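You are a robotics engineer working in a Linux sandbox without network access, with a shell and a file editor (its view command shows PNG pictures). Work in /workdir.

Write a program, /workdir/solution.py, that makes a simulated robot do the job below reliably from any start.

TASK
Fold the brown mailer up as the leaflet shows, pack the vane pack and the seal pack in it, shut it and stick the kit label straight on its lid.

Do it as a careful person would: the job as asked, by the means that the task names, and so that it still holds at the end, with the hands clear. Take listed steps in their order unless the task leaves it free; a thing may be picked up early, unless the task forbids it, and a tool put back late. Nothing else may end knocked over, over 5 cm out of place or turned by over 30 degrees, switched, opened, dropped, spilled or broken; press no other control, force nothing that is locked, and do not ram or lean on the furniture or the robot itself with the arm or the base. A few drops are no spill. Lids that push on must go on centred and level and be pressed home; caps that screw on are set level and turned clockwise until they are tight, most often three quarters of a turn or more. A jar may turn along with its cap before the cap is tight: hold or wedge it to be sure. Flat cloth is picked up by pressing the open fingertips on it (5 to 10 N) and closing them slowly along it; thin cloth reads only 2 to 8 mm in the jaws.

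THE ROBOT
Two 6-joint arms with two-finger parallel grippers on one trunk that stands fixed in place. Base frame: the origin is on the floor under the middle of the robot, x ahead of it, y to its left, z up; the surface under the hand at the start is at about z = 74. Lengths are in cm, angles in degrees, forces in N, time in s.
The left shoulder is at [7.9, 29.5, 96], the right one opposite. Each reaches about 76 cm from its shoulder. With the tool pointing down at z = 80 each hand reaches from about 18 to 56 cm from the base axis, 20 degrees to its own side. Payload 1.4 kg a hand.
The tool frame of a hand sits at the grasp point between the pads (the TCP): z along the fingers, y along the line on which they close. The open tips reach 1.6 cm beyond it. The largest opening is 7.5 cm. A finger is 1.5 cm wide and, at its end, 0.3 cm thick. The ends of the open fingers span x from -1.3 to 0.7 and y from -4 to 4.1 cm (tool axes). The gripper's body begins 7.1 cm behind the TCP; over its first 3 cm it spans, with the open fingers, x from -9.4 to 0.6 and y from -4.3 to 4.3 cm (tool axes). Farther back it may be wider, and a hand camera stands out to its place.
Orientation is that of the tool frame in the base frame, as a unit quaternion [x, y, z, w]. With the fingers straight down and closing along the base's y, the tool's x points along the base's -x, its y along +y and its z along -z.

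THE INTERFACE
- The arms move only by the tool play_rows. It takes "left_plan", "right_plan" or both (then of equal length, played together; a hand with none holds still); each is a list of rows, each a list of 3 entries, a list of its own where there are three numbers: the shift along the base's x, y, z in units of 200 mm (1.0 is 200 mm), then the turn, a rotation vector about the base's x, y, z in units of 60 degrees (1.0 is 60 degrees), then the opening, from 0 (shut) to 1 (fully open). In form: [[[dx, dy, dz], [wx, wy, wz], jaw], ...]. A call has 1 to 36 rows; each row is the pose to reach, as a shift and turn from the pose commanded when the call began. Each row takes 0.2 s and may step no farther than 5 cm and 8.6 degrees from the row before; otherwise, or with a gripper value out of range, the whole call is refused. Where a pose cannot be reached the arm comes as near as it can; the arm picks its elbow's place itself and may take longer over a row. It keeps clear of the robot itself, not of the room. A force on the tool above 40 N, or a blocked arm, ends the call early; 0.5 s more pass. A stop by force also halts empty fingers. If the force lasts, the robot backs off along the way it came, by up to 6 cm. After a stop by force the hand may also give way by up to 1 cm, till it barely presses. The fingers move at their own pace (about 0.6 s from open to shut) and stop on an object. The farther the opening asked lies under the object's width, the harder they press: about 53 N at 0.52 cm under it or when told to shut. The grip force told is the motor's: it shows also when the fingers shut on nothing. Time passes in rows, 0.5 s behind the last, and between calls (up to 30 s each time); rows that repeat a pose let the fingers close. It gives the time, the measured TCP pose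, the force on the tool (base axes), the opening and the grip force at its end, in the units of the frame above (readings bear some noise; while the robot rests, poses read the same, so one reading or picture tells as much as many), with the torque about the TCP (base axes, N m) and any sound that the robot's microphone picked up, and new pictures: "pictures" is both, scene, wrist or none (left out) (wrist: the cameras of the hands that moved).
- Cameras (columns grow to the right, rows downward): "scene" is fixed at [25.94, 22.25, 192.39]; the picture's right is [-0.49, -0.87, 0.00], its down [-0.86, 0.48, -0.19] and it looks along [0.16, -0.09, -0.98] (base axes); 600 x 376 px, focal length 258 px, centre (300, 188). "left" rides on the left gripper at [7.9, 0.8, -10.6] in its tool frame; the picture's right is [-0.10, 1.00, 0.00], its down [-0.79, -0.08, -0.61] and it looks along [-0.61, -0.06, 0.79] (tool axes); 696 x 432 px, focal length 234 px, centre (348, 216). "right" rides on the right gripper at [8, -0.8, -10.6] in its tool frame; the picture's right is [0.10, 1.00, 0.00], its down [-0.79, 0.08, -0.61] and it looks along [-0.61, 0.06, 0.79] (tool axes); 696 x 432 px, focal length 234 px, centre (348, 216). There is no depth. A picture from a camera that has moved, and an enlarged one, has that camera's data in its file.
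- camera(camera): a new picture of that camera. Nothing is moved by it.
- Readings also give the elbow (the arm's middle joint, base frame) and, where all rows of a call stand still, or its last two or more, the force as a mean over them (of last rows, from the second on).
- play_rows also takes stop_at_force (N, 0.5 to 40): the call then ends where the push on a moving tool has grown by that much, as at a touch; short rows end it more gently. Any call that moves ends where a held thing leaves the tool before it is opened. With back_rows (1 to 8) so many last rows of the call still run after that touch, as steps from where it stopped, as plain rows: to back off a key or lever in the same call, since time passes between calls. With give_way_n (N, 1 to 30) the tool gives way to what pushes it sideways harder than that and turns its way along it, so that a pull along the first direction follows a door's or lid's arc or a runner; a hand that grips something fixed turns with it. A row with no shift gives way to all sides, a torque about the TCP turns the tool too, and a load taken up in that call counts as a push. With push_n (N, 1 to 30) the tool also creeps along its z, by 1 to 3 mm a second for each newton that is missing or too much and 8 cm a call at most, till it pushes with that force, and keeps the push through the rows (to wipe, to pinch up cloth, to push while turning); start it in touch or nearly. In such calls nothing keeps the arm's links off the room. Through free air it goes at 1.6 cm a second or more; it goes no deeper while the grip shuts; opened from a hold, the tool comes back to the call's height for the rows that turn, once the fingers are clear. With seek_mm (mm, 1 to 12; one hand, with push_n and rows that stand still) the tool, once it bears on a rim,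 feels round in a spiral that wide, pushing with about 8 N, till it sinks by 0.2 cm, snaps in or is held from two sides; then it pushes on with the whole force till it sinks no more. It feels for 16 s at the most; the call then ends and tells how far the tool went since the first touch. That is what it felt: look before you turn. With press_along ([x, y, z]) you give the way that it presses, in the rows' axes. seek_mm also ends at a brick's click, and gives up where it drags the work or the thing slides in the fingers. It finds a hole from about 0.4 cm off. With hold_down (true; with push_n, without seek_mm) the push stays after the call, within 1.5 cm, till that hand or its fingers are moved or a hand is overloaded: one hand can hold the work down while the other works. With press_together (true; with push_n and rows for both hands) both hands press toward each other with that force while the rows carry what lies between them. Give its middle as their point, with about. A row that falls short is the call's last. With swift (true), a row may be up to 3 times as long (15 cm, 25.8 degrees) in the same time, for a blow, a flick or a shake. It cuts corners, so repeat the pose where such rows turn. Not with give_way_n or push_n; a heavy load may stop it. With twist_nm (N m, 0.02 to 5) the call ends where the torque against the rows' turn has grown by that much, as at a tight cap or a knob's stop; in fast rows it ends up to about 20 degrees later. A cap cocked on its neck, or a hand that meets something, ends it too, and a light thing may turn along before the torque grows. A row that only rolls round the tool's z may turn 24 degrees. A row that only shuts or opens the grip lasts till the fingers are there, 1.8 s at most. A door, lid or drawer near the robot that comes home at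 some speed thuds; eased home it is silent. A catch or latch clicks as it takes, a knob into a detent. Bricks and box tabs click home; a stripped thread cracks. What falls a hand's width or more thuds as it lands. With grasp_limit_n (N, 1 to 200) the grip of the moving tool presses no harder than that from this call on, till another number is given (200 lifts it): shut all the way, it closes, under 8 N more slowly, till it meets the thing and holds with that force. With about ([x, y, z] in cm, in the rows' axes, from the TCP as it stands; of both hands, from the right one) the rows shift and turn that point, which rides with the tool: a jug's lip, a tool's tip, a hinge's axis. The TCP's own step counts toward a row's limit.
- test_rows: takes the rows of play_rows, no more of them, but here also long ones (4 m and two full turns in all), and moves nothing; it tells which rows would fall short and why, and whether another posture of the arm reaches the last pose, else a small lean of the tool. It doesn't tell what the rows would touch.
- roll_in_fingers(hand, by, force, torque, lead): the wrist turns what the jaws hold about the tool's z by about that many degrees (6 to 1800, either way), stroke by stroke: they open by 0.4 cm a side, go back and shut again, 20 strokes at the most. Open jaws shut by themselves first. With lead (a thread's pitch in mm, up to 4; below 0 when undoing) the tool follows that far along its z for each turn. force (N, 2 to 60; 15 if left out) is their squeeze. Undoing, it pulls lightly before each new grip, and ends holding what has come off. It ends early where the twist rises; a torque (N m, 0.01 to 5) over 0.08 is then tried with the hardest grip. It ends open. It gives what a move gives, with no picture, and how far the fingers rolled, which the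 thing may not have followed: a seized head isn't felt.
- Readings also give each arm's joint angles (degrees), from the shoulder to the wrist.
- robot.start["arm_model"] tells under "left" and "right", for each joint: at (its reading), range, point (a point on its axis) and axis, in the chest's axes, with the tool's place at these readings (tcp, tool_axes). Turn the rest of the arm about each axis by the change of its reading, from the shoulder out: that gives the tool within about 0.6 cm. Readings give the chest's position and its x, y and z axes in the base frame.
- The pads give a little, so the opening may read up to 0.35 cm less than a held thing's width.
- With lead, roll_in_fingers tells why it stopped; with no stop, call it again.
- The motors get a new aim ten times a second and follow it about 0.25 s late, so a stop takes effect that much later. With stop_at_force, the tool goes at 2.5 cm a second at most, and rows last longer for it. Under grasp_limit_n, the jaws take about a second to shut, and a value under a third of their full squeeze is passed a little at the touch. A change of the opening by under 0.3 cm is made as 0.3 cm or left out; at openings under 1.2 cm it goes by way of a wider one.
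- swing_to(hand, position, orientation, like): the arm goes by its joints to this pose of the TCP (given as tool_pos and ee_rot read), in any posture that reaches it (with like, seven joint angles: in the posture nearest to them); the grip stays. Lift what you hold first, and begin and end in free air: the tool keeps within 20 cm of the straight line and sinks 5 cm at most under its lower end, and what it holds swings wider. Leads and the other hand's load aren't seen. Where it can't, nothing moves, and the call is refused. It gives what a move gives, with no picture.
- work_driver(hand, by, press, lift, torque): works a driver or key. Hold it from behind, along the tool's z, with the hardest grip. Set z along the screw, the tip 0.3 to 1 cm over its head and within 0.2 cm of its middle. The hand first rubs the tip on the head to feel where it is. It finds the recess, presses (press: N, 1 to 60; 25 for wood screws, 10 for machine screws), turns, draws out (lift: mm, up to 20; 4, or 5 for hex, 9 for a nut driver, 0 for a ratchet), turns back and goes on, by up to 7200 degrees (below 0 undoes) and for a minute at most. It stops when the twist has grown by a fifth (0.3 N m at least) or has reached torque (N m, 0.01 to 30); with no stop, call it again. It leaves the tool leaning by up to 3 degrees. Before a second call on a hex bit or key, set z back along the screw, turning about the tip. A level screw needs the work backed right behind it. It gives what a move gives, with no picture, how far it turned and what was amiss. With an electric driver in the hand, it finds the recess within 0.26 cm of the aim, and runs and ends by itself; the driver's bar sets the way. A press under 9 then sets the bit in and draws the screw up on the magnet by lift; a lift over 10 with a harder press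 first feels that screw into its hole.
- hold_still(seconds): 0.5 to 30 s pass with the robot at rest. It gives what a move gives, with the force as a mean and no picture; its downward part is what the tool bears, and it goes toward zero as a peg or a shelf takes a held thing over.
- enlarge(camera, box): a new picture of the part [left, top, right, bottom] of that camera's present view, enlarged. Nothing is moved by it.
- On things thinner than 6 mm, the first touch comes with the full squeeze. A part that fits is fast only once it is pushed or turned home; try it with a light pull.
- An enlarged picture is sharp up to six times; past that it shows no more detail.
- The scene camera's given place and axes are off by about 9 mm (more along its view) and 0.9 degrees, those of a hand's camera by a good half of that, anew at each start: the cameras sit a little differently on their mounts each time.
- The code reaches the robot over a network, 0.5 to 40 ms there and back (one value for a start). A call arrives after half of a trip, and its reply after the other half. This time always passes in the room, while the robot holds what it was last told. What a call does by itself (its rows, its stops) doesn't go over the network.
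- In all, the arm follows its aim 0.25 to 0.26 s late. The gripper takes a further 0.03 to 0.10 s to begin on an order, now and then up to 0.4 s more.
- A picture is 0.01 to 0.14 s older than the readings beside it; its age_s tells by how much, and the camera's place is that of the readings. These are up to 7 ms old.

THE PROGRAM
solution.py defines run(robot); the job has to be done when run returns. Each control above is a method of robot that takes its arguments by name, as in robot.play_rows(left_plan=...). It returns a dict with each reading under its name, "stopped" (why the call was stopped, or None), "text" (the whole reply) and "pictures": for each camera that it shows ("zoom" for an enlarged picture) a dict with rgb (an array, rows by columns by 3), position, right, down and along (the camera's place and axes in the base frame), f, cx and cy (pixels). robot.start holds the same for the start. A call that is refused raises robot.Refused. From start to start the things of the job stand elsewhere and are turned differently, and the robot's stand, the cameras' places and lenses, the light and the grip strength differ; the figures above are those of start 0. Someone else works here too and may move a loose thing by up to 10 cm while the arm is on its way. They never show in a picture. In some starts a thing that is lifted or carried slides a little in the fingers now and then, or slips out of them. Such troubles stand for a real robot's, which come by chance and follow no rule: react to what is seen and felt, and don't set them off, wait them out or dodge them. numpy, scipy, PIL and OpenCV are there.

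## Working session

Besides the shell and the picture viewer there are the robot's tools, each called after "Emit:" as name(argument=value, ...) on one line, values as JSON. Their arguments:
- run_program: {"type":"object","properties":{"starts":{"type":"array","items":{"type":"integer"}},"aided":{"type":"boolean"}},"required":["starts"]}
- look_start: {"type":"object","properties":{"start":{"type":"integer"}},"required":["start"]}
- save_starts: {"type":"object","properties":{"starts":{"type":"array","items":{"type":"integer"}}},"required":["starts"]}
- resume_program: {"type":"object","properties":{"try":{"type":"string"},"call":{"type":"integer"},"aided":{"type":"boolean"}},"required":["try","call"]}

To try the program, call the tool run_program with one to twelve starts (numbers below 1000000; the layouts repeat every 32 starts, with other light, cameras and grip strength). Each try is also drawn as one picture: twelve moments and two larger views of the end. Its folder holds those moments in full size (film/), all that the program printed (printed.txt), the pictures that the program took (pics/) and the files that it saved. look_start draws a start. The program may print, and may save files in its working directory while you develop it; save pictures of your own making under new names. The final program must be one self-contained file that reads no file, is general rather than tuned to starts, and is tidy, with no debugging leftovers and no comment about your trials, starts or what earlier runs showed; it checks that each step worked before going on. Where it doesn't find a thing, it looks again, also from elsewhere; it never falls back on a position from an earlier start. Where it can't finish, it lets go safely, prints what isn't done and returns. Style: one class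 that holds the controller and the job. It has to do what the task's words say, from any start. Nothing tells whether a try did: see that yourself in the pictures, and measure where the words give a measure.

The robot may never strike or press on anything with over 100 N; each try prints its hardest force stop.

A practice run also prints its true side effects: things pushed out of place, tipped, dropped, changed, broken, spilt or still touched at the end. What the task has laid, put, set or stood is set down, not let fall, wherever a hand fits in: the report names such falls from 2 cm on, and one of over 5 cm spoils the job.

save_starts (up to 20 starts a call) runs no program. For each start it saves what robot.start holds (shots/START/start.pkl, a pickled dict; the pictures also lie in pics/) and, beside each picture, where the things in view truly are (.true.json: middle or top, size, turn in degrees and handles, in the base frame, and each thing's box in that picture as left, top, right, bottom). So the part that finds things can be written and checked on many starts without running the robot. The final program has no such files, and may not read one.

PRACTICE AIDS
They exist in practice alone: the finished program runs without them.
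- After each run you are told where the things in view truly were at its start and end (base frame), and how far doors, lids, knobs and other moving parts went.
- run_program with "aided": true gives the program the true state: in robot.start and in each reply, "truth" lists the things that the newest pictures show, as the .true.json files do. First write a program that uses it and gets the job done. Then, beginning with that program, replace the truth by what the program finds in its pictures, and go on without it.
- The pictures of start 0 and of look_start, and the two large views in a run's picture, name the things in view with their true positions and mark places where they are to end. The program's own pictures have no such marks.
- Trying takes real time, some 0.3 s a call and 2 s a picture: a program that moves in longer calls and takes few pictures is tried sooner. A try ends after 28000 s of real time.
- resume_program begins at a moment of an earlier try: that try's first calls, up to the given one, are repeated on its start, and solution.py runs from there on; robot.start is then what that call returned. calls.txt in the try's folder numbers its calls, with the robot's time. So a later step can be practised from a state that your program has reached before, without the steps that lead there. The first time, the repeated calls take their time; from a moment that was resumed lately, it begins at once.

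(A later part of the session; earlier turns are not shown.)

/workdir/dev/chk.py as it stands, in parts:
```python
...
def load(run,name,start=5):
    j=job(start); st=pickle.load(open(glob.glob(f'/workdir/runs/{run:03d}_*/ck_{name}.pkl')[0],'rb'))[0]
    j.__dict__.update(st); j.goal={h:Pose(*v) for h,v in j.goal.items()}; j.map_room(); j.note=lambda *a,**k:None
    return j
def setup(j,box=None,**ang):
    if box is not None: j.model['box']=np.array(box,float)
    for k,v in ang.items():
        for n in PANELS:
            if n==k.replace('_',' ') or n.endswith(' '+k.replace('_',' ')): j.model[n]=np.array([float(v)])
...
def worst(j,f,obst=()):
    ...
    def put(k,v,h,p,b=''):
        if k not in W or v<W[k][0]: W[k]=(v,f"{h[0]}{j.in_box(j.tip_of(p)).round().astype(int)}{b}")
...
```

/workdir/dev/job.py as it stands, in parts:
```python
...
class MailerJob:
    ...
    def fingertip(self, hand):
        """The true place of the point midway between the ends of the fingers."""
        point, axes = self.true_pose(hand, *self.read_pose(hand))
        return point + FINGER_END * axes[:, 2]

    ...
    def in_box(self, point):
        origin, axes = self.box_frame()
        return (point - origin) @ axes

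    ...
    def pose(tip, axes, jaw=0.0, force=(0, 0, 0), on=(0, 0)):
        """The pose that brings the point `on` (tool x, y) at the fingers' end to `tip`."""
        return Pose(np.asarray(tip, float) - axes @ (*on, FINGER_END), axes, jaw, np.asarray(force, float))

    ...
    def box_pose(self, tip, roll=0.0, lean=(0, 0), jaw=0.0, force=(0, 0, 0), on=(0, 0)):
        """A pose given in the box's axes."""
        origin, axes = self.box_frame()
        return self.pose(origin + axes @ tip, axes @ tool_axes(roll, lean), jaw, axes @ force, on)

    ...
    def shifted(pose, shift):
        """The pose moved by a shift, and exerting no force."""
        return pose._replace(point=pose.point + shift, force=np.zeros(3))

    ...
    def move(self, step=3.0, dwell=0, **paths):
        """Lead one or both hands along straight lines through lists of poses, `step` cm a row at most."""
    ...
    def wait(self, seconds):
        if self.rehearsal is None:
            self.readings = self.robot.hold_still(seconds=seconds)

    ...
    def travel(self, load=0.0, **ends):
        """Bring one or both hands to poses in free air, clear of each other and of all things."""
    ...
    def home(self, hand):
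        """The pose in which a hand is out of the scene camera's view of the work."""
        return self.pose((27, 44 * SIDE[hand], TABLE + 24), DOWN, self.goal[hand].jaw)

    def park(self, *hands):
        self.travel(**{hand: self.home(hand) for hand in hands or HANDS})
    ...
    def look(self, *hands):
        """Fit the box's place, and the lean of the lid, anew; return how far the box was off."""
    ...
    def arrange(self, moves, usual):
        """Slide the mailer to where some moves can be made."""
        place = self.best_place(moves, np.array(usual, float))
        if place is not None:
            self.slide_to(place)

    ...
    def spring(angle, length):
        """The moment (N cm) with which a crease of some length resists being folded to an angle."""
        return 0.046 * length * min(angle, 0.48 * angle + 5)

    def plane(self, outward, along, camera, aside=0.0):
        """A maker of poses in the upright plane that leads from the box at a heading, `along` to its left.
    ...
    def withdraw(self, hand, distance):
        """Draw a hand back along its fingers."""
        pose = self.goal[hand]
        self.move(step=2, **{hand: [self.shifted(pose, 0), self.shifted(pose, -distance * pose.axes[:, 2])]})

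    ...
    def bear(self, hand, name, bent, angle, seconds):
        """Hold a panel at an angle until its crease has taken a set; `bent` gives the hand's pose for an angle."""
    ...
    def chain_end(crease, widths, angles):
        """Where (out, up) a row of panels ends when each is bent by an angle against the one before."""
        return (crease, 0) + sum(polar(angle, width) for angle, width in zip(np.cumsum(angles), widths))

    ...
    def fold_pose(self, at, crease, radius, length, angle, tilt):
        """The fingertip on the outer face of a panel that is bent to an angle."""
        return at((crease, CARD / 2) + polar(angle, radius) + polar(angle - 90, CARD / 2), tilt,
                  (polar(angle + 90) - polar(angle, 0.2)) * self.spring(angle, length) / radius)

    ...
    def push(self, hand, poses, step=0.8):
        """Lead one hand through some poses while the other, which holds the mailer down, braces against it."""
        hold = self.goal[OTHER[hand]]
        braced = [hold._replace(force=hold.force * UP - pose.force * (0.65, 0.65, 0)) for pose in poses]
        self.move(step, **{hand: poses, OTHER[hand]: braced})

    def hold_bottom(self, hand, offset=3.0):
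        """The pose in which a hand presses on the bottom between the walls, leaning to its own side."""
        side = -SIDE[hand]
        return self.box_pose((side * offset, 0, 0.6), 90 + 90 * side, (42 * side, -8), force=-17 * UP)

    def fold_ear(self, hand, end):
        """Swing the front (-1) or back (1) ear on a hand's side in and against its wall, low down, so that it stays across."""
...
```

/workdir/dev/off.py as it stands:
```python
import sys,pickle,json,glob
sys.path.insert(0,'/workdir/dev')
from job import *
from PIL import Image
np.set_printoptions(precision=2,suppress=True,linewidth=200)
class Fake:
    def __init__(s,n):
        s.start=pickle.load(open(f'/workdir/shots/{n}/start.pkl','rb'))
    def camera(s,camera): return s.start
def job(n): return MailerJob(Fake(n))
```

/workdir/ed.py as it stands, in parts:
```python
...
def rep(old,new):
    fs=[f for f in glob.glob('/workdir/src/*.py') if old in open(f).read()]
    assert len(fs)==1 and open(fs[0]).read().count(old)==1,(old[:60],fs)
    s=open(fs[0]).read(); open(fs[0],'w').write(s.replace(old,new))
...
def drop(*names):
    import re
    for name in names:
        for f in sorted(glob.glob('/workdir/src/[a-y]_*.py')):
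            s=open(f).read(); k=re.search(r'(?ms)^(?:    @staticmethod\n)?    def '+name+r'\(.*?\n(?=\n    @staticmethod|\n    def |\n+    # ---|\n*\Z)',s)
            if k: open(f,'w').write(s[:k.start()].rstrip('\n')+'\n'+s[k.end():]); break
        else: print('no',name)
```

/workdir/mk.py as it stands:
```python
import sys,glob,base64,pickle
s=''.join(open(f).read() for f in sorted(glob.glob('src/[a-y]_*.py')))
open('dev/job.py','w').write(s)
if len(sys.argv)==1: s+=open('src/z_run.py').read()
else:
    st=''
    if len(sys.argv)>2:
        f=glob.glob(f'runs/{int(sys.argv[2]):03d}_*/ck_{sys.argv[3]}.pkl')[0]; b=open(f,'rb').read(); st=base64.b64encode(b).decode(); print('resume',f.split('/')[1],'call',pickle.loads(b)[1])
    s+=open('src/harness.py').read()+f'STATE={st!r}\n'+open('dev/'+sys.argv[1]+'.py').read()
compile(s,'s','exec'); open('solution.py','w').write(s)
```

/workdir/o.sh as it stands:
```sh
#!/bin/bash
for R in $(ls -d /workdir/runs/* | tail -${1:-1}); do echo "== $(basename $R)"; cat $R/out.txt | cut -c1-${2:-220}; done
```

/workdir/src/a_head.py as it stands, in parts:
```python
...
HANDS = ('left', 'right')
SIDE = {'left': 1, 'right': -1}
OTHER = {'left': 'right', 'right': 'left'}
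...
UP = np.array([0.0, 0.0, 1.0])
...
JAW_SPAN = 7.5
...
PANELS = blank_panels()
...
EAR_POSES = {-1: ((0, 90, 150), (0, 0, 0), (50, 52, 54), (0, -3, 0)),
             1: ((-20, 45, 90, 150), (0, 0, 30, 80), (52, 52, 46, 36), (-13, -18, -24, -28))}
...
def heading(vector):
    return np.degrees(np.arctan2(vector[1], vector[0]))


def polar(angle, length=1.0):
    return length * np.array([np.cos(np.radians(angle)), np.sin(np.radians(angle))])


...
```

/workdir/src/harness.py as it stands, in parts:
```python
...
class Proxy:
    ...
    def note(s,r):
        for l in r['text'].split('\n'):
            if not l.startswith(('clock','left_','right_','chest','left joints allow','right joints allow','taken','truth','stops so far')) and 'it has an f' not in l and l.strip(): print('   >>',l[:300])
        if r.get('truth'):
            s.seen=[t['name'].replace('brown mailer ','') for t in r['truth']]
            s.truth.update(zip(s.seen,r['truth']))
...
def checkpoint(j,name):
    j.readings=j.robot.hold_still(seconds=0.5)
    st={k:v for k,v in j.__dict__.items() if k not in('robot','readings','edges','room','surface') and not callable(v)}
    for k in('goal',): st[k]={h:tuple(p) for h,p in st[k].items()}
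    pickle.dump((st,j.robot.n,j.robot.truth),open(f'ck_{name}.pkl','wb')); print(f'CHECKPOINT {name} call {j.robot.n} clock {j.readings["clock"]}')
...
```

Emit:
resume_program(try="070_start5", call=238, aided=true)

```text
start 5: the program ran to its end; ended at 539 s after 84 calls; force stops 0; side effects: none; picture: runs/072_start5/film.png
truly, at the start (base frame, cm): brown mailer middle [38.9, -1.4, 74.1], turned -93.0 degrees; vane pack middle [37.3, 35.7, 74.9], turned -81.0 degrees; brown mailer inside top [39.3, -1.4, 74.3], turned -93.0 degrees; seal pack middle [53.7, 22.4, 74.8], turned 74.0 degrees; kit label middle [55.7, -31.2, 81.5], turned -119.0 degrees; brown mailer right front ear middle [29.1, -13.2, 74.1], turned to -0.0 degrees (shut 90.0, open 0.0); brown mailer right outer wall middle [38.3, -14.4, 74.1], turned to 0.0 degrees (shut 90.0, open 0.0); brown mailer right wall top middle [38.2, -18.0, 74.1], turned to 0.0 degrees (shut 90.0, open 0.0); brown mailer front wall middle [29.6, -0.9, 74.1], turned to 0.0 degrees (shut 90.0, open 0.0); brown mailer right inner wall middle [38.0, -21.5, 74.1], turned to 0.0 degrees (shut 90.0, open 0.0); brown mailer right back ear middle [47.6, -14.0, 74.1], turned to 0.0 degrees (shut 90.0, open 0.0); brown mailer back wall middle [48.3, -1.8, 74.1], turned to -0.0 degrees (shut 90.0, open 0.0); brown mailer left front ear middle [30.2, 11.3, 74.1], turned to -0.0 degrees (shut 90.0, open 0.0); brown mailer left outer wall middle [39.5, 11.7, 74.1], turned to 0.0 degrees (shut 90.0, open 0.0); brown mailer right lid wing middle [57.1, -13.3, 74.1], turned to 0.0 degrees (shut 90.0, open 0.0); brown mailer lid middle [57.5, -2.2, 74.1], turned to -0.0 degrees (shut 90.0, open 0.0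)
truly, at the end (base frame, cm): brown mailer middle [39.3, 3.9, 74.1], turned -85.0 degrees; vane pack middle [28.5, 54.1, 74.9], turned -180.0 degrees; brown mailer inside top [39.7, 4.0, 74.3], turned -85.0 degrees; seal pack middle [39.8, 54.2, 74.8], turned 0.0 degrees; kit label middle [55.7, -31.2, 81.5], turned -119.0 degrees; brown mailer left inner wall middle [37.3, 24.1, 74.2], turned to -0.0 degrees (shut 90.0, open 0.0); brown mailer left wall top middle [37.7, 20.5, 74.2], turned to 0.2 degrees (shut 90.0, open 0.0); brown mailer left lid wing middle [48.8, 16.0, 85.9], turned to 5.7 degrees (shut 90.0, open 0.0); brown mailer left front ear middle [33.8, 13.2, 78.0], turned to 84.0 degrees (shut 90.0, open 0.0); brown mailer left outer wall middle [38.0, 17.0, 74.2], turned to 0.1 degrees (shut 90.0, open 0.0); brown mailer right inner wall middle [41.2, -16.2, 74.2], turned to -0.0 degrees (shut 90.0, open 0.0); label feeder middle [58.6, -32.8, 77.7], turned -119.0 degrees; brown mailer left back ear middle [43.1, 13.7, 78.1], turned to 93.9 degrees (shut 90.0, open 0.0); brown mailer right wall top middle [40.9, -12.7, 74.2], turned to 0.2 degrees (shut 90.0, open 0.0)
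truly, parts that move: brown mailer right front ear turns from 90 (shut) to 0 (open) degrees: -0 at the start, -15.1 to 172 on the way, 101.8 at the end; brown mailer right outer wall turns from 90 (shut) to 0 (open) degrees: 0 at the start, 0 to 0.4 on the way, 0.2 at the end; brown mailer right wall top turns from 90 (shut) to 0 (open) degrees: 0 at the start, 0 to 0.3 on the way, 0.2 at the end; brown mailer front wall turns from 90 (shut) to 0 (open) degrees: 0 at the start, 0 to 87.8 on the way, 70.6 at the end; brown mailer right inner wall turns from 90 (shut) to 0 (open) degrees: 0 at the start, 0 to 0 on the way, -0 at the end; brown mailer right back ear turns from 90 (shut) to 0 (open) degrees: 0 at the start, -18.2 to 172 on the way, 93 at the end; brown mailer back wall turns from 90 (shut) to 0 (open) degrees: -0 at the start, -0 to 86.7 on the way, 68 at the end; brown mailer left front ear turns from 90 (shut) to 0 (open) degrees: -0 at the start, -12.5 to 172 on the way, 84 at the end
```

```bash
cd /workdir; ./o.sh 1 190
```

```text
== 072_start5
place [ 41.   0. -90.] 2.2870834875401123
425 #250 90 front=87 back=86 flap=12? lfe=86 lbe=-18 rfe=-15 rbe=-18 box [41.2, 0.3] -90.0 tilt 0 l [-9.82 -1.91  1.97] want [-10.3   -1.85   1.6 ] F [-0.6 -1.3  1.1] w 0.0
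430 #254 bear 155 front=72 back=86 flap=12? lfe=172 lbe=-18 rfe=-15 rbe=-18 box [41.2, 0.3] -90.0 tilt 0 l [-5.32 -5.61  1.75] want [-5.88 -3.75  1.6 ] F [ 0.6  1.6 -1.2] w 0.0
432 #257 bear 143 front=72 back=86 flap=12? lfe=167 lbe=-18 rfe=-15 rbe=-18 box [41.2, 0.3] -90.0 tilt 0 l [-5.71 -5.17  1.75] want [-6.48 -3.01  1.6 ] F [ 0.6 -1.3  0.7] w 0.0
437 #260 ear front=72 back=86 flap=12? lfe=99 lbe=-18 rfe=-15 rbe=-18 box [41.2, 0.3] -90.0 tilt 0 l [-12.06  -2.65   8.17] want [-12.02  -2.58   8.  ] F [-0.8  2.3 -2.5] w 0.0
445 #264 90 front=72 back=82 flap=12? lfe=99 lbe=62 lw=13 rfe=-15 rbe=-18 box [41.3, 0.2] -91.0 tilt 0 l [-11.51   2.03   1.16] want [-10.3    1.85   1.6 ] F [-3.   0.1 -6.5] w 0.0
450 #268 bear 141 front=72 back=64 flap=12? lfe=99 lbe=155 lw=6 rfe=-15 rbe=-10 box [41.3, 0.2] -91.0 tilt 0 l [-5.14  5.62  4.4 ] want [-6.6   2.91  1.6 ] F [-0.3 -0.3 -2. ] w 0.0
452 #271 bear 138 front=72 back=64 flap=12? lfe=99 lbe=152 lw=6 rfe=-15 rbe=-10 box [41.3, 0.2] -91.0 tilt 0 l [-5.21  5.34  4.39] want [-6.77  2.75  1.6 ] F [ 0.2  0.8 -0.9] w 0.0
458 #274 ear front=72 back=69 flap=12? lfe=99 lbe=94 lw=6 rfe=-15 rbe=-13 box [41.3, 0.2] -91.0 tilt 0 l [-12.15   2.43   8.06] want [-12.02   2.58   8.  ] F [-0.  -0.2 -5.6] w 0.0
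466 #279 ears front=72? back=69? flap=12? lfe=99 lbe=94? lw=6 rfe=-15 rbe=-13? box [41.3, 0.3] -91.0 tilt 0
[ 41.11   0.26 -90.65]
CHECKPOINT left call 280 clock 467.3
place [ 39.   4. -84.] 2.4121436144536306
497 #292 90 front=85 back=71 flap=12? lfe=92 lbe=94 lw=6? rfe=86 rbe=-14 box [39.4, 3.8] -84.0 tilt 0 r [ 9.75 -2.01  1.99] want [10.3  -1.85  1.6 ] F [ 1.88 -2.11  0.8 ] w 0.0
502 #296 bear 157 front=65 back=71 flap=12? lfe=91 lbe=94 lw=6? rfe=172 rbe=-14 box [39.4, 3.8] -84.0 tilt 0 r [ 5.15 -5.45  1.79] want [ 5.77 -3.92  1.6 ] F [-0.5   0.96  2.2 ] w 0.0
504 #299 bear 147 front=65 back=71 flap=12? lfe=91 lbe=94 lw=6? rfe=172 rbe=-14 box [39.4, 3.8] -84.0 tilt 0 r [ 5.46 -5.31  1.76] want [ 6.25 -3.26  1.6 ] F [-0.4  -1.87  0.6 ] w 0.0
509 #302 ear front=65 back=71 flap=12? lfe=91 lbe=94 lw=6? rfe=102 rbe=-14 box [39.4, 3.8] -84.0 tilt 0 r [12.09 -2.57  7.81] want [12.02 -2.58  8.  ] F [-0.13 -1.19 -2.6 ] w 0.0
517 #306 90 front=71 back=80 flap=12? lfe=88 lbe=94 lw=6? rfe=102 rbe=91 box [39.3, 3.9] -84.0 tilt 0 r [9.44 1.51 1.84] want [10.3   1.85  1.6 ] F [ 1.26  6.1  -5.1 ] w 0.0
522 #310 bear 147 front=71 back=61 flap=12? lfe=88 lbe=94 lw=6? rfe=102 rbe=158 box [39.3, 3.9] -84.0 tilt 0 r [4.89 6.21 4.58] want [6.25 3.26 1.6 ] F [-1.37  2.26 -1.5 ] w 0.0
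524 #313 bear 140 front=71 back=62 flap=12? lfe=88 lbe=94 lw=6? rfe=102 rbe=152 box [39.3, 3.9] -84.0 tilt 0 r [5.03 5.4  4.26] want [6.65 2.85 1.6 ] F [-1.23  2.55 -2.8 ] w 0.0
531 #316 ear front=71 back=68 flap=12? lfe=88 lbe=94 lw=6? rfe=102 rbe=93 box [39.3, 3.9] -84.0 tilt 0 r [11.99  2.54  7.8 ] want [12.02  2.58  8.  ] F [-0.83  1.6  -3.1 ] w 0.0
538 #321 ears front=71? back=68? flap=12? lfe=84 lbe=94 lw=6 rfe=102? rbe=93? box [39.3, 3.9] -85.0 tilt 0
[ 39.02   3.91 -84.28]
CHECKPOINT right call 322 clock 539.3
real 135 cpu 7
```

```bash
cd /workdir; cat > dev/x15.py <<'EOF'
def experiment(j):
    T=j.robot.truth
    def w(): j.robot.camera(camera='left'); return round(T['front wall']['now'],1)
    hold=j.hold_bottom('right',5)
    def P(y,jaw=1.0,z=4.8): return j.box_pose((-4,y,z),90+90,(-35,0),jaw) if 0 else j.box_pose((-5,y,z),0,(-35,0),jaw)
    j.travel(left=P(-6.15,z=9),right=j.shifted(hold,2*UP)); j.hold('right',hold); j.move(left=P(-6.15)); print(w())
    for a in (82,76,68,90,100,76,110,60,90,120):
        d=5.5/np.tan(np.radians(a)); s=1 if a<89 else -1
        y=-6.15-d-s*(3.6+.4)
        j.move(step=.6,left=P(y)); u=w(); j.move(step=1,left=P(-6.15-d*.5)); r=w(); j.wait(2); print(a,u,r,w(),T['brown mailer']['centre'])
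EOF
python mk.py x15 70 front
```

```text
resume 070_start5 call 238
```

Emit:
resume_program(try="070_start5", call=238, aided=true)

```text
start 5: the program ran to its end; ended at 472 s after 64 calls; force stops 0; side effects: sk box is still touched; picture: runs/073_start5/film.png
truly, at the start (base frame, cm): brown mailer middle [38.9, -1.4, 74.1], turned -93.0 degrees; vane pack middle [37.3, 35.7, 74.9], turned -81.0 degrees; brown mailer inside top [39.3, -1.4, 74.3], turned -93.0 degrees; seal pack middle [53.7, 22.4, 74.8], turned 74.0 degrees; kit label middle [55.7, -31.2, 81.5], turned -119.0 degrees; brown mailer right front ear middle [29.1, -13.2, 74.1], turned to -0.0 degrees (shut 90.0, open 0.0); brown mailer right outer wall middle [38.3, -14.4, 74.1], turned to 0.0 degrees (shut 90.0, open 0.0); brown mailer right wall top middle [38.2, -18.0, 74.1], turned to 0.0 degrees (shut 90.0, open 0.0); brown mailer front wall middle [29.6, -0.9, 74.1], turned to 0.0 degrees (shut 90.0, open 0.0); brown mailer right inner wall middle [38.0, -21.5, 74.1], turned to 0.0 degrees (shut 90.0, open 0.0); brown mailer right back ear middle [47.6, -14.0, 74.1], turned to 0.0 degrees (shut 90.0, open 0.0); brown mailer back wall middle [48.3, -1.8, 74.1], turned to -0.0 degrees (shut 90.0, open 0.0); brown mailer left front ear middle [30.2, 11.3, 74.1], turned to -0.0 degrees (shut 90.0, open 0.0); brown mailer left outer wall middle [39.5, 11.7, 74.1], turned to 0.0 degrees (shut 90.0, open 0.0); brown mailer right lid wing middle [57.1, -13.3, 74.1], turned to 0.0 degrees (shut 90.0, open 0.0); brown mailer lid middle [57.5, -2.2, 74.1], turned to -0.0 degrees (shut 90.0, open 0.0)
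truly, at the end (base frame, cm): brown mailer middle [43.8, -0.3, 74.1], turned -97.0 degrees; vane pack middle [28.5, 54.1, 74.9], turned -180.0 degrees; brown mailer inside top [44.2, -0.4, 74.3], turned -97.0 degrees; seal pack middle [39.8, 54.2, 74.8], turned 0.0 degrees; kit label middle [55.7, -31.2, 81.5], turned -119.0 degrees; brown mailer front wall middle [37.6, 0.4, 77.4], turned to 87.2 degrees (shut 90.0, open 0.0); brown mailer right outer wall middle [42.2, -13.3, 74.2], turned to 0.0 degrees (shut 90.0, open 0.0); brown mailer left front ear middle [38.5, 12.6, 77.2], turned to -12.5 degrees (shut 90.0, open 0.0); brown mailer right front ear middle [35.4, -11.5, 77.2], turned to -14.9 degrees (shut 90.0, open 0.0); brown mailer back wall middle [50.5, -1.2, 77.4], turned to 80.3 degrees (shut 90.0, open 0.0); brown mailer right back ear middle [49.8, -13.3, 77.1], turned to -18.1 degrees (shut 90.0, open 0.0); brown mailer left outer wall middle [45.5, 12.7, 74.1], turned to -0.0 degrees (shut 90.0, open 0.0); brown mailer right wall top middle [41.8, -16.9, 74.2], turned to 0.2 degrees (shut 90.0, open 0.0); brown mailer left back ear middle [52.8, 10.7, 77.1], turned to -18.1 degrees (shut 90.0, open 0.0); brown mailer right inner wall middle [41.3, -20.4, 74.2], turned to -0.0 degrees (shut 90.0, open 0.0); brown mailer right lid wing middle [50.6, -12.4, 86.5], turned to 0.1 degrees (shut 90.0, open 0.0)
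truly, parts that move: brown mailer right front ear turns from 90 (shut) to 0 (open) degrees: -0 at the start, -15.1 to -0 on the way, -14.9 at the end; brown mailer right outer wall turns from 90 (shut) to 0 (open) degrees: 0 at the start, 0 to 0 on the way, 0 at the end; brown mailer right wall top turns from 90 (shut) to 0 (open) degrees: 0 at the start, 0 to 0.3 on the way, 0.2 at the end; brown mailer front wall turns from 90 (shut) to 0 (open) degrees: 0 at the start, 0 to 105.1 on the way, 87.2 at the end; brown mailer right inner wall turns from 90 (shut) to 0 (open) degrees: 0 at the start, 0 to 0 on the way, -0 at the end; brown mailer right back ear turns from 90 (shut) to 0 (open) degrees: 0 at the start, -18.2 to 0 on the way, -18.1 at the end; brown mailer back wall turns from 90 (shut) to 0 (open) degrees: -0 at the start, -0 to 86.7 on the way, 80.3 at the end; brown mailer left front ear turns from 90 (shut) to 0 (open) degrees: -0 at the start, -12.5 to -0 on the way, -12.5 at the end
```

```bash
cd /workdir; ./o.sh 1 190
```

```text
== 073_start5
87.2
82 78.8 78.8 78.8 [43.8, -0.4, 74.1]
76 73.9 73.9 73.9 [43.8, -0.4, 74.1]
68 71.4 71.6 71.6 [43.8, -0.4, 74.1]
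90 89.2 87.2 87.2 [43.8, -0.4, 74.1]
100 95.8 87.2 87.2 [43.8, -0.4, 74.1]
76 74.0 74.0 74.0 [43.8, -0.4, 74.1]
110 102.6 87.2 87.2 [43.8, -0.4, 74.1]
60 70.9 71.5 71.5 [43.8, -0.4, 74.1]
90 89.1 87.2 87.2 [43.8, -0.4, 74.1]
120 105.1 87.2 87.2 [43.8, -0.3, 74.1]
real 92 cpu 2
```

```bash
cd /workdir; cat > /tmp/e.py <<'EOF'
from ed import *
put('''
    def hold_bottom(self, hand, offset=2.5):
        """The pose in which a hand presses on the bottom between the walls, leaning to its own side."""
        side = -SIDE[hand]
        return self.box_pose((side * offset, 0, 0.6), 90 + 90 * side, (35 * side, -11), force=-17 * UP)

    def square_wall(self, hand, end):
        """Nudge the front (-1) or back (1) wall upright: short of its set, a creased panel stays wherever it is put."""
        touch = 6.7 if end > 0 else 7.1
        self.push(hand, [self.box_pose((-SIDE[hand] * x, end * y, 3.5), 90, (-SIDE[hand] * 64, 0))
                         for x, y in ((12.5, 4), (12.5, 10), (8.7, 10), (8.7, 8), (8.7, touch), (8.7, touch), (8.7, 8.5), (13, 8.5))], 1.3)
''')
EOF
python /tmp/e.py; cat > dev/x16.py <<'EOF'
def experiment(j):
    T=j.robot.truth; hand='left'; o='right'
    def A(): j.robot.camera(camera=hand); return [round(T[hand+n]['now']) for n in (' outer wall',' wall top',' inner wall')]
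    setup_=dict(front=72,back=69)
    for k,v in setup_.items(): j.model[k][0]=v
    hold=j.hold_bottom(o)
    j.travel(left=j.box_pose((-13,-3,5),90,(-64,0)),right=j.shifted(hold,2*UP)); j.hold(o,hold)
    j.square_wall(hand,-1); j.note('front',hand); j.square_wall(hand,1); j.note('back',hand)
    at=j.plane(180,0,1,10)
    j.move(left=[at((20,6),50),at((24.3,3),-5)])
    for P,top in ((3,3),(4,4),(5,5),(6,6),(4,6),(3,5),(5,3),(7,7)):
        j.push(hand,[at((23.3+.8*max(1-p/3,0),.2),-5,(-p,-2.5)) for p in np.arange(0,P+.1,.5)],.7); a=j.in_box(j.fingertip(hand)); a0=A()
        j.push(hand,[at((16.66,.2)+polar(g,6.64),-5,-polar(g,np.interp(g,(0,8),(P,top)))+polar(g+90,.04*g)) for g in range(4,25,4)],.7); b=j.in_box(j.fingertip(hand))
        print((P,top),a,a0,b,A(),T['brown mailer']['centre'][:2],T['brown mailer']['yaw'])
        j.push(hand,[at((24.5,3),-5)]); print('     ',A())
EOF
python mk.py x16 72 left; cat > /tmp/c.py <<'EOF'
import sys; sys.path.insert(0,'/workdir/dev')
from chk import *
j=load(70,'front'); j.look=lambda *a:0
setup(j,(41,4,-90),front_ear=-16,back_ear=-16)
ob=['lid','flap','left wing','right wing']
for h in HANDS:
  for e in (1,-1): print(h,e,worst(j,lambda:(j.fold_ear(h,e),j.square_wall(h,e)),obst=ob))
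EOF
python /tmp/c.py
```

```text
added square_wall to /workdir/src/g_fold.py
resume 072_start5 call 280
left 1 margin 23.9 l[-9 10  4] | room -1.5 l[-12  10   4]motor | card_l 1.2 l[-10   2   2]fin | table 1.1 l[-9  2  2]cam | gap 5.8 r[2 0 1]fin/motor | card_r 1.9 r[2 0 3]motor
left -1 margin 23.9 l[-9 -7  4] | room 2.3 l[-15 -10   3]cam | card_l 0.3 l[-7 -3  2]fin | table 3.3 r[2 0 1]cam | gap 9.0 l[-6 -3  2]f1/fin | card_r 1.9 r[2 0 3]motor
right 1 margin 23.7 r[13  8  4] | room -0.5 r[13  8  4]wrist | card_r 1.2 r[10  2  2]fin | table 1.1 r[9 2 2]cam | gap 6.8 r[6 3 2]motor/fin | card_l 1.3 l[-2  0  3]motor
right -1 margin 24.3 r[12 -4  4] | room 2.3 r[ 15 -10   3]cam | card_r 0.3 r[ 7 -3  2]fin | table 3.3 l[-2  0  1]cam | gap 8.9 l[-2  0  1]f3/f1 | card_l 1.3 l[-2  0  3]motor
```

Emit:
resume_program(try="072_start5", call=280, aided=true)

```text
start 5: the program ran to its end; ended at 538 s after 55 calls; force stops 0; side effects: sk box is still touched; picture: runs/074_start5/film.png
truly, at the start (base frame, cm): brown mailer middle [38.9, -1.4, 74.1], turned -93.0 degrees; vane pack middle [37.3, 35.7, 74.9], turned -81.0 degrees; brown mailer inside top [39.3, -1.4, 74.3], turned -93.0 degrees; seal pack middle [53.7, 22.4, 74.8], turned 74.0 degrees; kit label middle [55.7, -31.2, 81.5], turned -119.0 degrees; brown mailer right front ear middle [29.1, -13.2, 74.1], turned to -0.0 degrees (shut 90.0, open 0.0); brown mailer right outer wall middle [38.3, -14.4, 74.1], turned to 0.0 degrees (shut 90.0, open 0.0); brown mailer right wall top middle [38.2, -18.0, 74.1], turned to 0.0 degrees (shut 90.0, open 0.0); brown mailer front wall middle [29.6, -0.9, 74.1], turned to 0.0 degrees (shut 90.0, open 0.0); brown mailer right inner wall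 middle [38.0, -21.5, 74.1], turned to 0.0 degrees (shut 90.0, open 0.0); brown mailer right back ear middle [47.6, -14.0, 74.1], turned to 0.0 degrees (shut 90.0, open 0.0); brown mailer back wall middle [48.3, -1.8, 74.1], turned to -0.0 degrees (shut 90.0, open 0.0); brown mailer left front ear middle [30.2, 11.3, 74.1], turned to -0.0 degrees (shut 90.0, open 0.0); brown mailer left outer wall middle [39.5, 11.7, 74.1], turned to 0.0 degrees (shut 90.0, open 0.0); brown mailer right lid wing middle [57.1, -13.3, 74.1], turned to 0.0 degrees (shut 90.0, open 0.0); brown mailer lid middle [57.5, -2.2, 74.1], turned to -0.0 degrees (shut 90.0, open 0.0)
truly, at the end (base frame, cm): brown mailer middle [41.4, 0.3, 74.1], turned -91.0 degrees; vane pack middle [28.5, 54.1, 74.9], turned -180.0 degrees; brown mailer inside top [41.8, 0.3, 74.3], turned -91.0 degrees; seal pack middle [39.8, 54.2, 74.8], turned 0.0 degrees; kit label middle [55.7, -31.2, 81.5], turned -119.0 degrees; brown mailer left inner wall middle [41.7, 20.5, 74.2], turned to 0.3 degrees (shut 90.0, open 0.0); brown mailer front wall middle [35.1, 0.4, 77.4], turned to 87.5 degrees (shut 90.0, open 0.0); brown mailer back wall middle [47.6, 0.2, 77.4], turned to 88.7 degrees (shut 90.0, open 0.0); brown mailer left wall top middle [41.6, 17.0, 74.2], turned to 0.2 degrees (shut 90.0, open 0.0); brown mailer right outer wall middle [41.2, -12.8, 74.2], turned to 0.1 degrees (shut 90.0, open 0.0); brown mailer right front ear middle [34.2, -11.7, 77.2], turned to -15.0 degrees (shut 90.0, open 0.0); brown mailer right back ear middle [48.1, -11.9, 77.3], turned to -14.0 degrees (shut 90.0, open 0.0); brown mailer left outer wall middle [41.6, 13.4, 74.2], turned to 0.0 degrees (shut 90.0, open 0.0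); brown mailer left front ear middle [37.9, 9.4, 77.4], turned to 98.9 degrees (shut 90.0, open 0.0); brown mailer lid middle [47.9, 0.2, 86.6], turned to -0.8 degrees (shut 90.0, open 0.0); brown mailer left back ear middle [45.0, 9.6, 77.3], turned to 94.0 degrees (shut 90.0, open 0.0)
truly, parts that move: brown mailer right front ear turns from 90 (shut) to 0 (open) degrees: -0 at the start, -15.1 to -0 on the way, -15 at the end; brown mailer right outer wall turns from 90 (shut) to 0 (open) degrees: 0 at the start, 0 to 0.3 on the way, 0.1 at the end; brown mailer right wall top turns from 90 (shut) to 0 (open) degrees: 0 at the start, 0 to 0.3 on the way, 0.2 at the end; brown mailer front wall turns from 90 (shut) to 0 (open) degrees: 0 at the start, 0 to 87.8 on the way, 87.5 at the end; brown mailer right inner wall turns from 90 (shut) to 0 (open) degrees: 0 at the start, 0 to 0 on the way, -0 at the end; brown mailer right back ear turns from 90 (shut) to 0 (open) degrees: 0 at the start, -18.2 to 0 on the way, -14 at the end; brown mailer back wall turns from 90 (shut) to 0 (open) degrees: -0 at the start, -0 to 88.7 on the way, 88.7 at the end; brown mailer left front ear turns from 90 (shut) to 0 (open) degrees: -0 at the start, -12.5 to 172 on the way, 98.9 at the end
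```

```bash
cd /workdir; ./o.sh 1 190
```

```text
== 074_start5
478 #284 front front=88 back=69 flap=12? lfe=99 lbe=94 lw=6? rfe=-15 rbe=-13 box [41.3, 0.3] -91.0 tilt 0 l [-13.03  -8.55   3.58] want [-13.   -8.5   3.5] F [ 2.33 -2.47  0.4 ] w 0.0
484 #286 back front=88 back=89 flap=12? lfe=99? lbe=94 lw=6 rfe=-15 rbe=-14 box [41.3, 0.3] -91.0 tilt 0 l [-13.08   8.53   3.55] want [-13.    8.5   3.5] F [ 2.13 -2.88  1.1 ] w 0.0
(3, 3) [-23.32  -0.21   0.03] [0, 0, 0] [-21.97   0.27   2.95] [1, 0, 0] [41.3, 0.3] -91.0
      [1, 0, 0]
(4, 4) [-23.34  -0.22   0.05] [1, 0, 0] [-22.9   -0.14   2.89] [7, 6, 5] [41.4, 0.3] -91.0
      [0, 0, 0]
(5, 5) [-23.29  -0.18   0.11] [0, 0, 0] [-22.88  -0.12   2.81] [6, 6, 6] [41.4, 0.3] -91.0
      [0, 0, 0]
(6, 6) [-23.26  -0.31   0.06] [0, 0, 0] [-22.87  -0.21   2.73] [5, 6, 6] [41.4, 0.3] -91.0
      [0, 0, 0]
(4, 6) [-23.31  -0.27   0.07] [0, 0, 0] [-22.87  -0.2    2.78] [6, 6, 6] [41.4, 0.3] -91.0
      [0, 0, 0]
(3, 5) [-23.36  -0.27   0.03] [0, 0, 0] [-22.9   -0.19   2.69] [6, 6, 6] [41.4, 0.3] -91.0
      [0, 0, 0]
(5, 3) [-23.26  -0.3    0.12] [0, 0, 0] [-21.93   0.18   2.99] [1, 0, 0] [41.4, 0.3] -91.0
      [1, 0, 0]
(7, 7) [-23.29  -0.16   0.1 ] [0, 0, 0] [-22.82  -0.14   2.78] [5, 8, 8] [41.4, 0.3] -91.0
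      [0, 0, 0]
real 92 cpu 2
```

```bash
cd /workdir; cat > /tmp/e.py <<'EOF'
from ed import *
drop('hold_bottom')
put('''
    def grip_front(self, hand, other):
        """Pinch the front wall at a hand's own end and press it down, while the other hand goes to a pose."""
        side = -SIDE[hand]
        grip = self.box_pose((6 * side, -6.15, 4.3), 90 + 90 * side, (35 * side, 0), 0.6)
        self.travel(**{hand: self.shifted(grip, -4.5 * grip.axes[:, 2]), OTHER[hand]: other})
        self.move(step=1.5, **{hand: grip})
        self.move(dwell=3, **{hand: grip._replace(jaw=0.0)})
        self.move(step=0.5, **{hand: grip._replace(jaw=0.0, force=-14 * UP)})

    def release_front(self, hand):
        self.move(step=0.5, **{hand: self.shifted(self.goal[hand], 0)})
        self.move(dwell=2, **{hand: self.goal[hand]._replace(jaw=0.6)})
        self.withdraw(hand, 5)

    def ear_pose(self, hand, end, angle, share=0.0, radius=4.3, height=1.4):
        """The fingertip low on the outer face of the front (-1) or back (1) ear on a hand's side."""
        side, (angles, rolls, outward, backward) = -SIDE[hand], EAR_POSES[end]
        along, normal = (np.r_[polar(way), 0] * (side, -end, 1) for way in (angle, angle - 90))
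        tip = (9.5 * side, 6.15 * end, height) + radius * along + (0.5 + 0.3 * abs(normal[0])) * normal
        return self.box_pose(tip, 90 + side * np.interp(angle, angles, rolls),
                             (side * np.interp(angle, angles, outward), np.interp(angle, angles, backward)),
                             force=-normal * share * self.spring(angle + 15, 6) / radius)

    def fold_ear(self, hand, end):
        """Swing an ear in and almost against its wall, so that it stays across the bottom."""
        name = f'{hand} {"back" if end > 0 else "front"} ear'

        def bent(angle, share=0.8, **place):
            return self.ear_pose(hand, end, angle, share, **place)

        self.push(hand, [bent(-30, 0, radius=7, height=3), bent(-36, 0)] + [bent(angle) for angle in range(-15, 166, 15)], 1.1)
        self.bear(hand, name, bent, 166, 5)
        self.push(hand, [bent(angle, (angle - 90) / 100) for angle in range(150, 89, -15)] + [bent(65, 0)], 1.5)
        self.note('ear', hand)
        self.model[name][0] = 93

    def square_back_wall(self, hand):
        """Nudge the back wall upright: short of its set, a creased panel stays wherever it is put."""
        self.push(hand, [self.box_pose((-SIDE[hand] * x, y, 3.5), 90, (-SIDE[hand] * 62, -3))
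                         for x, y in ((12.5, 4), (12.5, 10), (8.7, 10), (8.7, 8), (8.7, 6.6), (8.7, 6.6), (8.7, 8.5), (13, 8.5))], 1.3)
        self.model['back'][0] = 88

    def curl_side(self, hand):
        """Raise the free edge of a side flap by friction and curl it up, so that it stays off the table."""
        at = self.plane(90 + 90 * SIDE[hand], 0, SIDE[hand], 12)

        def curled(angle):
            outer = 0.3 * angle
            end = self.chain_end(9.8, (6.86, 6.64), (outer, angle - outer))
            return at(end + (0, 0.2), np.interp(angle, (35, 100), (-5, 20)),
                      polar(angle + 90, 0.015 * angle) - polar(angle, np.interp(angle, (40, 90), (6.5, 1.5))),
                      np.interp(angle, (45, 90), (0, 1.5)))

        self.push(hand, [at((20, 5), 40), at((24.5, 3), -5)], 3)
        self.push(hand, [at((23.3 + 0.8 * max(1 - press / 3, 0), 0.2), -5, (-press, -2.5)) for press in np.arange(0, 6, 0.5)]
                  + [curled(angle) for angle in range(5, 50, 7)], 0.7)
        self.note('47', hand, cam=hand)
        self.push(hand, [curled(angle) for angle in range(55, 106, 10)], 1)
        self.wait(1.5)
        self.note('105', hand, cam=hand)
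        self.push(hand, [at((20, 9), 30), at((25, 6), 45), at((23, 1.5), 55)], 2)
        self.note('curled', hand, cam=hand)

    def roll_side(self, hand):
        """Get under a curled side flap, raise it, roll it over the ears between the jaws and pinch its tabs home."""
        at = self.plane(90 + 90 * SIDE[hand], 0, SIDE[hand], 22)

        def raised(angle):
            return self.fold_pose(at, 9.8, 5, 12.5, angle, 55)

        def astride(outer, inner, force):
            across = np.subtract(outer, inner)
            return at(np.add(outer, inner) / 2, -heading(across), force, jaw=np.linalg.norm(across) / JAW_SPAN, face=0)

        def rolled(bend):
            inner = self.chain_end(9.8, (6.67, 0.68, 4.4), (90, bend / 2, bend / 2)) + polar(bend, 0.3)
            return astride((9.95, min(5.2, inner[1])), inner, (-4, -3 * np.sin(np.radians(bend))))

        self.push(hand, [at((19, 1.2), 55), at((15.2, 1.1), 55)] + [raised(angle) for angle in range(22, 93, 10)], 1)
        self.note('raised', hand, cam=hand)
        self.push(hand, [astride((11.2, 5.3), (10, 7.5), (-3.5, 0)), astride((11, 5.4), (9, 9.5), (-3, 0)), rolled(40)], 0.7)
        self.note('opened', hand, cam=hand)
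        self.push(hand, [rolled(bend) for bend in range(50, 101, 10)], 0.8)
        self.note('100', hand, cam=hand)
        self.push(hand, [rolled(bend) for bend in range(110, 161, 10)], 0.8)
        self.note('160', hand, cam=hand)
        shut = at((9.46, 2.3), 0, (-3, -2), face=0)
        self.push(hand, [shut._replace(jaw=0.25)] + [shut] * 5)
        self.note('pinched', hand, cam=hand)
        self.push(hand, [self.shifted(shut, 0)._replace(jaw=0.5)] * 3 + [self.shifted(shut, -7 * shut.axes[:, 2])._replace(jaw=0.5)], 1.5)
        self.note('rolled', hand, cam=hand)
        for panel in ('outer', 'top', 'inner'):
            self.model[f'{hand} {panel}'][0] = 90

    def fold_side(self, hand):
        """Turn in both ears on a hand's side and roll the side wall over them."""
        self.grip_front(OTHER[hand], self.ear_pose(hand, -1, -30, radius=7, height=3)._replace(jaw=0.0))
        self.fold_ear(hand, -1)
        self.push(hand, [self.ear_pose(hand, -1, 65, radius=8, height=3)._replace(point=self.box_pose((-17.5 * SIDE[hand], 0, 3), 90, (-52 * SIDE[hand], 0)).point), self.box_pose((-17.5 * SIDE[hand], 9, 3), 90, (-52 * SIDE[hand], -10))], 3)
        self.fold_ear(hand, 1)
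        self.square_back_wall(hand)
        self.curl_side(hand)
        self.roll_side(hand)
        self.release_front(OTHER[hand])
''')
drop('square_wall')
rep("self.ear_pose(hand, -1, 65, radius=8, height=3)._replace(point=self.box_pose((-17.5 * SIDE[hand], 0, 3), 90, (-52 * SIDE[hand], 0)).point), self.box_pose((-17.5 * SIDE[hand], 9, 3), 90, (-52 * SIDE[hand], -10))]",
    "self.box_pose((-17.5 * SIDE[hand], y, 3), 90, (-52 * SIDE[hand], -10)) for y in (0, 9)]")
EOF
python /tmp/e.py; cat > dev/x17.py <<'EOF'
def experiment(j):
    for n in PANELS:
        if 'ear' in n: j.model[n][0]=-16
    hand='left'
    j.arrange(lambda:j.fold_side(hand),(41,0,-90))
    f=j.curl_side
    def g(h):
        if j.rehearsal is None: checkpoint(j,'ears')
        f(h)
    j.curl_side=g
    j.fold_side(hand)
    j.park(); j.look(); j.note('side'); print(j.model['box']); checkpoint(j,hand)
EOF
python mk.py x17 70 front; cat > /tmp/c.py <<'EOF'
import sys; sys.path.insert(0,'/workdir/dev')
from chk import *
j=load(70,'front'); j.look=lambda *a:0
setup(j,(40,4,-90),front_ear=-16,back_ear=-16)
ob=['lid','flap','left wing','right wing']
for h in HANDS:
  g=lambda:j.grip_front(OTHER[h],j.ear_pose(h,-1,-30,radius=7,height=3))
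  for n,f in dict(fe=lambda:j.fold_ear(h,-1),be=lambda:j.fold_ear(h,1),sq=lambda:j.square_back_wall(h),curl=lambda:j.curl_side(h),roll=lambda:j.roll_side(h)).items(): print(h,n,worst(j,lambda:(g(),f()),obst=ob))
EOF
python /tmp/c.py
```

```text
added grip_front to /workdir/src/g_fold.py
added release_front to /workdir/src/g_fold.py
added ear_pose to /workdir/src/g_fold.py
added square_back_wall to /workdir/src/g_fold.py
added curl_side to /workdir/src/g_fold.py
added roll_side to /workdir/src/g_fold.py
added fold_side to /workdir/src/g_fold.py
resume 070_start5 call 238
left fe margin 33.2 l[-6 -3  1] | room 1.3 l[-15 -10   3]cam | card_r 4.4 r[ 6 -6  4]motor | table 3.9 l[-6 -3  1]body | gap 13.2 r[ 6 -6  4]f1/f3 | card_l 0.4 l[-7 -3  1]fin
left be margin 35.0 l[-14   5   1] | room 1.3 l[-15 -10   3]cam | card_r 4.4 r[ 6 -6  4]motor | table 0.9 l[-9  2  1]cam | gap 8.0 r[ 6 -6  4]fin/fin | card_l 1.2 l[-10   2   1]fin
left sq margin 25.8 l[-12  10   4] | room 0.3 l[-12  10   4]motor | card_r 4.4 r[ 6 -6  4]motor | table 4.7 l[-12   4   4]body | gap 18.9 l[-9  7  4]f1/fin | card_l 1.4 l[-9  7  4]f2
left curl margin 32.7 l[-23   0   1] | room 1.3 l[-15 -10   3]cam | card_r 4.4 r[ 6 -6  4]motor | table 3.8 l[-23   0   1]body | gap 18.3 l[-14   0   9]f2/fin | card_l 3.0 l[-14   0   9]fin
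left roll margin 29.2 l[-10   0   7] | room 1.3 l[-15 -10   3]cam | card_r 4.4 r[ 6 -6  4]motor | table 3.1 l[-15   0   1]cam | gap 6.6 l[-8  0  5]g3/fin | card_l 0.1 l[-8  0  3]motor
right fe margin 35.7 r[ 6 -3  1] | room 1.3 r[ 15 -10   3]cam | card_l 3.8 l[-6 -6  4]motor | table 3.9 r[ 6 -3  1]body | gap 13.4 l[-6 -6  4]f2/f1 | card_r 0.4 r[ 7 -3  1]fin
right be margin 37.7 r[15 10  3] | room 1.3 r[ 15 -10   3]cam | card_l 3.8 l[-6 -6  4]motor | table 0.9 r[9 2 1]cam | gap 10.6 r[6 3 1]fin/fin | card_r 1.2 r[10  2  1]fin
right sq margin 26.3 r[13  8  4] | room 0.4 r[13  8  4]wrist | card_l 3.8 l[-6 -6  4]motor | table 4.7 r[12  4  4]body | gap 21.1 l[-6 -6  4]f1/f1 | card_r 1.4 r[9 7 4]f2
right curl margin 32.0 r[23  0  1] | room 1.3 r[ 15 -10   3]cam | card_l 3.8 l[-6 -6  4]motor | table 3.8 r[23  0  1]body | gap 19.0 r[14  0  9]fin/cam | card_r 3.0 r[14  0  9]fin
right roll margin 37.4 r[19  0  1] | room 1.3 r[ 15 -10   3]cam | card_l 3.8 l[-6 -6  4]motor | table 3.1 r[15  0  1]cam | gap 8.0 r[8 0 5]fin/cam | card_r 0.6 r[8 0 3]motor
```

```bash
cd /workdir; python - <<'EOF'
from ed import *
rep("0, SIDE[hand], 22)","0, SIDE[hand], 25)")
EOF
python mk.py x17 70 front
```

```text
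resume 070_start5 call 238
```

Emit:
resume_program(try="070_start5", call=238, aided=true)

```text
start 5: the program ran to its end; ended at 508 s after 63 calls; force stops 0; side effects: none; picture: runs/075_start5/film.png
truly, at the start (base frame, cm): brown mailer middle [38.9, -1.4, 74.1], turned -93.0 degrees; vane pack middle [37.3, 35.7, 74.9], turned -81.0 degrees; brown mailer inside top [39.3, -1.4, 74.3], turned -93.0 degrees; seal pack middle [53.7, 22.4, 74.8], turned 74.0 degrees; kit label middle [55.7, -31.2, 81.5], turned -119.0 degrees; brown mailer right front ear middle [29.1, -13.2, 74.1], turned to -0.0 degrees (shut 90.0, open 0.0); brown mailer right outer wall middle [38.3, -14.4, 74.1], turned to 0.0 degrees (shut 90.0, open 0.0); brown mailer right wall top middle [38.2, -18.0, 74.1], turned to 0.0 degrees (shut 90.0, open 0.0); brown mailer front wall middle [29.6, -0.9, 74.1], turned to 0.0 degrees (shut 90.0, open 0.0); brown mailer right inner wall middle [38.0, -21.5, 74.1], turned to 0.0 degrees (shut 90.0, open 0.0); brown mailer right back ear middle [47.6, -14.0, 74.1], turned to 0.0 degrees (shut 90.0, open 0.0); brown mailer back wall middle [48.3, -1.8, 74.1], turned to -0.0 degrees (shut 90.0, open 0.0); brown mailer left front ear middle [30.2, 11.3, 74.1], turned to -0.0 degrees (shut 90.0, open 0.0); brown mailer left outer wall middle [39.5, 11.7, 74.1], turned to 0.0 degrees (shut 90.0, open 0.0); brown mailer right lid wing middle [57.1, -13.3, 74.1], turned to 0.0 degrees (shut 90.0, open 0.0); brown mailer lid middle [57.5, -2.2, 74.1], turned to -0.0 degrees (shut 90.0, open 0.0)
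truly, at the end (base frame, cm): brown mailer middle [41.4, -4.1, 74.1], turned -91.0 degrees; vane pack middle [28.5, 54.1, 74.9], turned -180.0 degrees; brown mailer inside top [41.8, -4.1, 74.3], turned -91.0 degrees; seal pack middle [39.8, 54.2, 74.8], turned 0.0 degrees; kit label middle [55.7, -31.2, 81.5], turned -119.0 degrees; brown mailer right inner wall middle [41.1, -24.3, 74.3], turned to -0.0 degrees (shut 90.0, open 0.0); brown mailer right front ear middle [34.2, -16.2, 77.2], turned to -15.0 degrees (shut 90.0, open 0.0); brown mailer right wall top middle [41.2, -20.8, 74.2], turned to 0.2 degrees (shut 90.0, open 0.0); brown mailer right outer wall middle [41.2, -17.2, 74.2], turned to 0.6 degrees (shut 90.0, open 0.0); brown mailer right lid wing middle [51.1, -15.4, 86.2], turned to 0.1 degrees (shut 90.0, open 0.0); label feeder middle [58.6, -32.8, 77.7], turned -119.0 degrees; brown mailer right back ear middle [49.0, -16.4, 76.9], turned to -15.7 degrees (shut 90.0, open 0.0); brown mailer left wall top middle [41.6, 9.9, 79.5], turned to 29.9 degrees (shut 90.0, open 0.0); brown mailer left inner wall middle [41.6, 7.5, 81.9], turned to 59.0 degrees (shut 90.0, open 0.0)
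truly, parts that move: brown mailer right front ear turns from 90 (shut) to 0 (open) degrees: -0 at the start, -15.1 to -0 on the way, -15 at the end; brown mailer right outer wall turns from 90 (shut) to 0 (open) degrees: 0 at the start, 0 to 1 on the way, 0.6 at the end; brown mailer right wall top turns from 90 (shut) to 0 (open) degrees: 0 at the start, 0 to 0.3 on the way, 0.2 at the end; brown mailer front wall turns from 90 (shut) to 0 (open) degrees: 0 at the start, 0 to 91.4 on the way, 87.5 at the end; brown mailer right inner wall turns from 90 (shut) to 0 (open) degrees: 0 at the start, 0 to 0 on the way, -0 at the end; brown mailer right back ear turns from 90 (shut) to 0 (open) degrees: 0 at the start, -18.2 to 0 on the way, -15.7 at the end; brown mailer back wall turns from 90 (shut) to 0 (open) degrees: -0 at the start, -0 to 86.7 on the way, 72.4 at the end; brown mailer left front ear turns from 90 (shut) to 0 (open) degrees: -0 at the start, -12.5 to 172 on the way, 101.3 at the end
```

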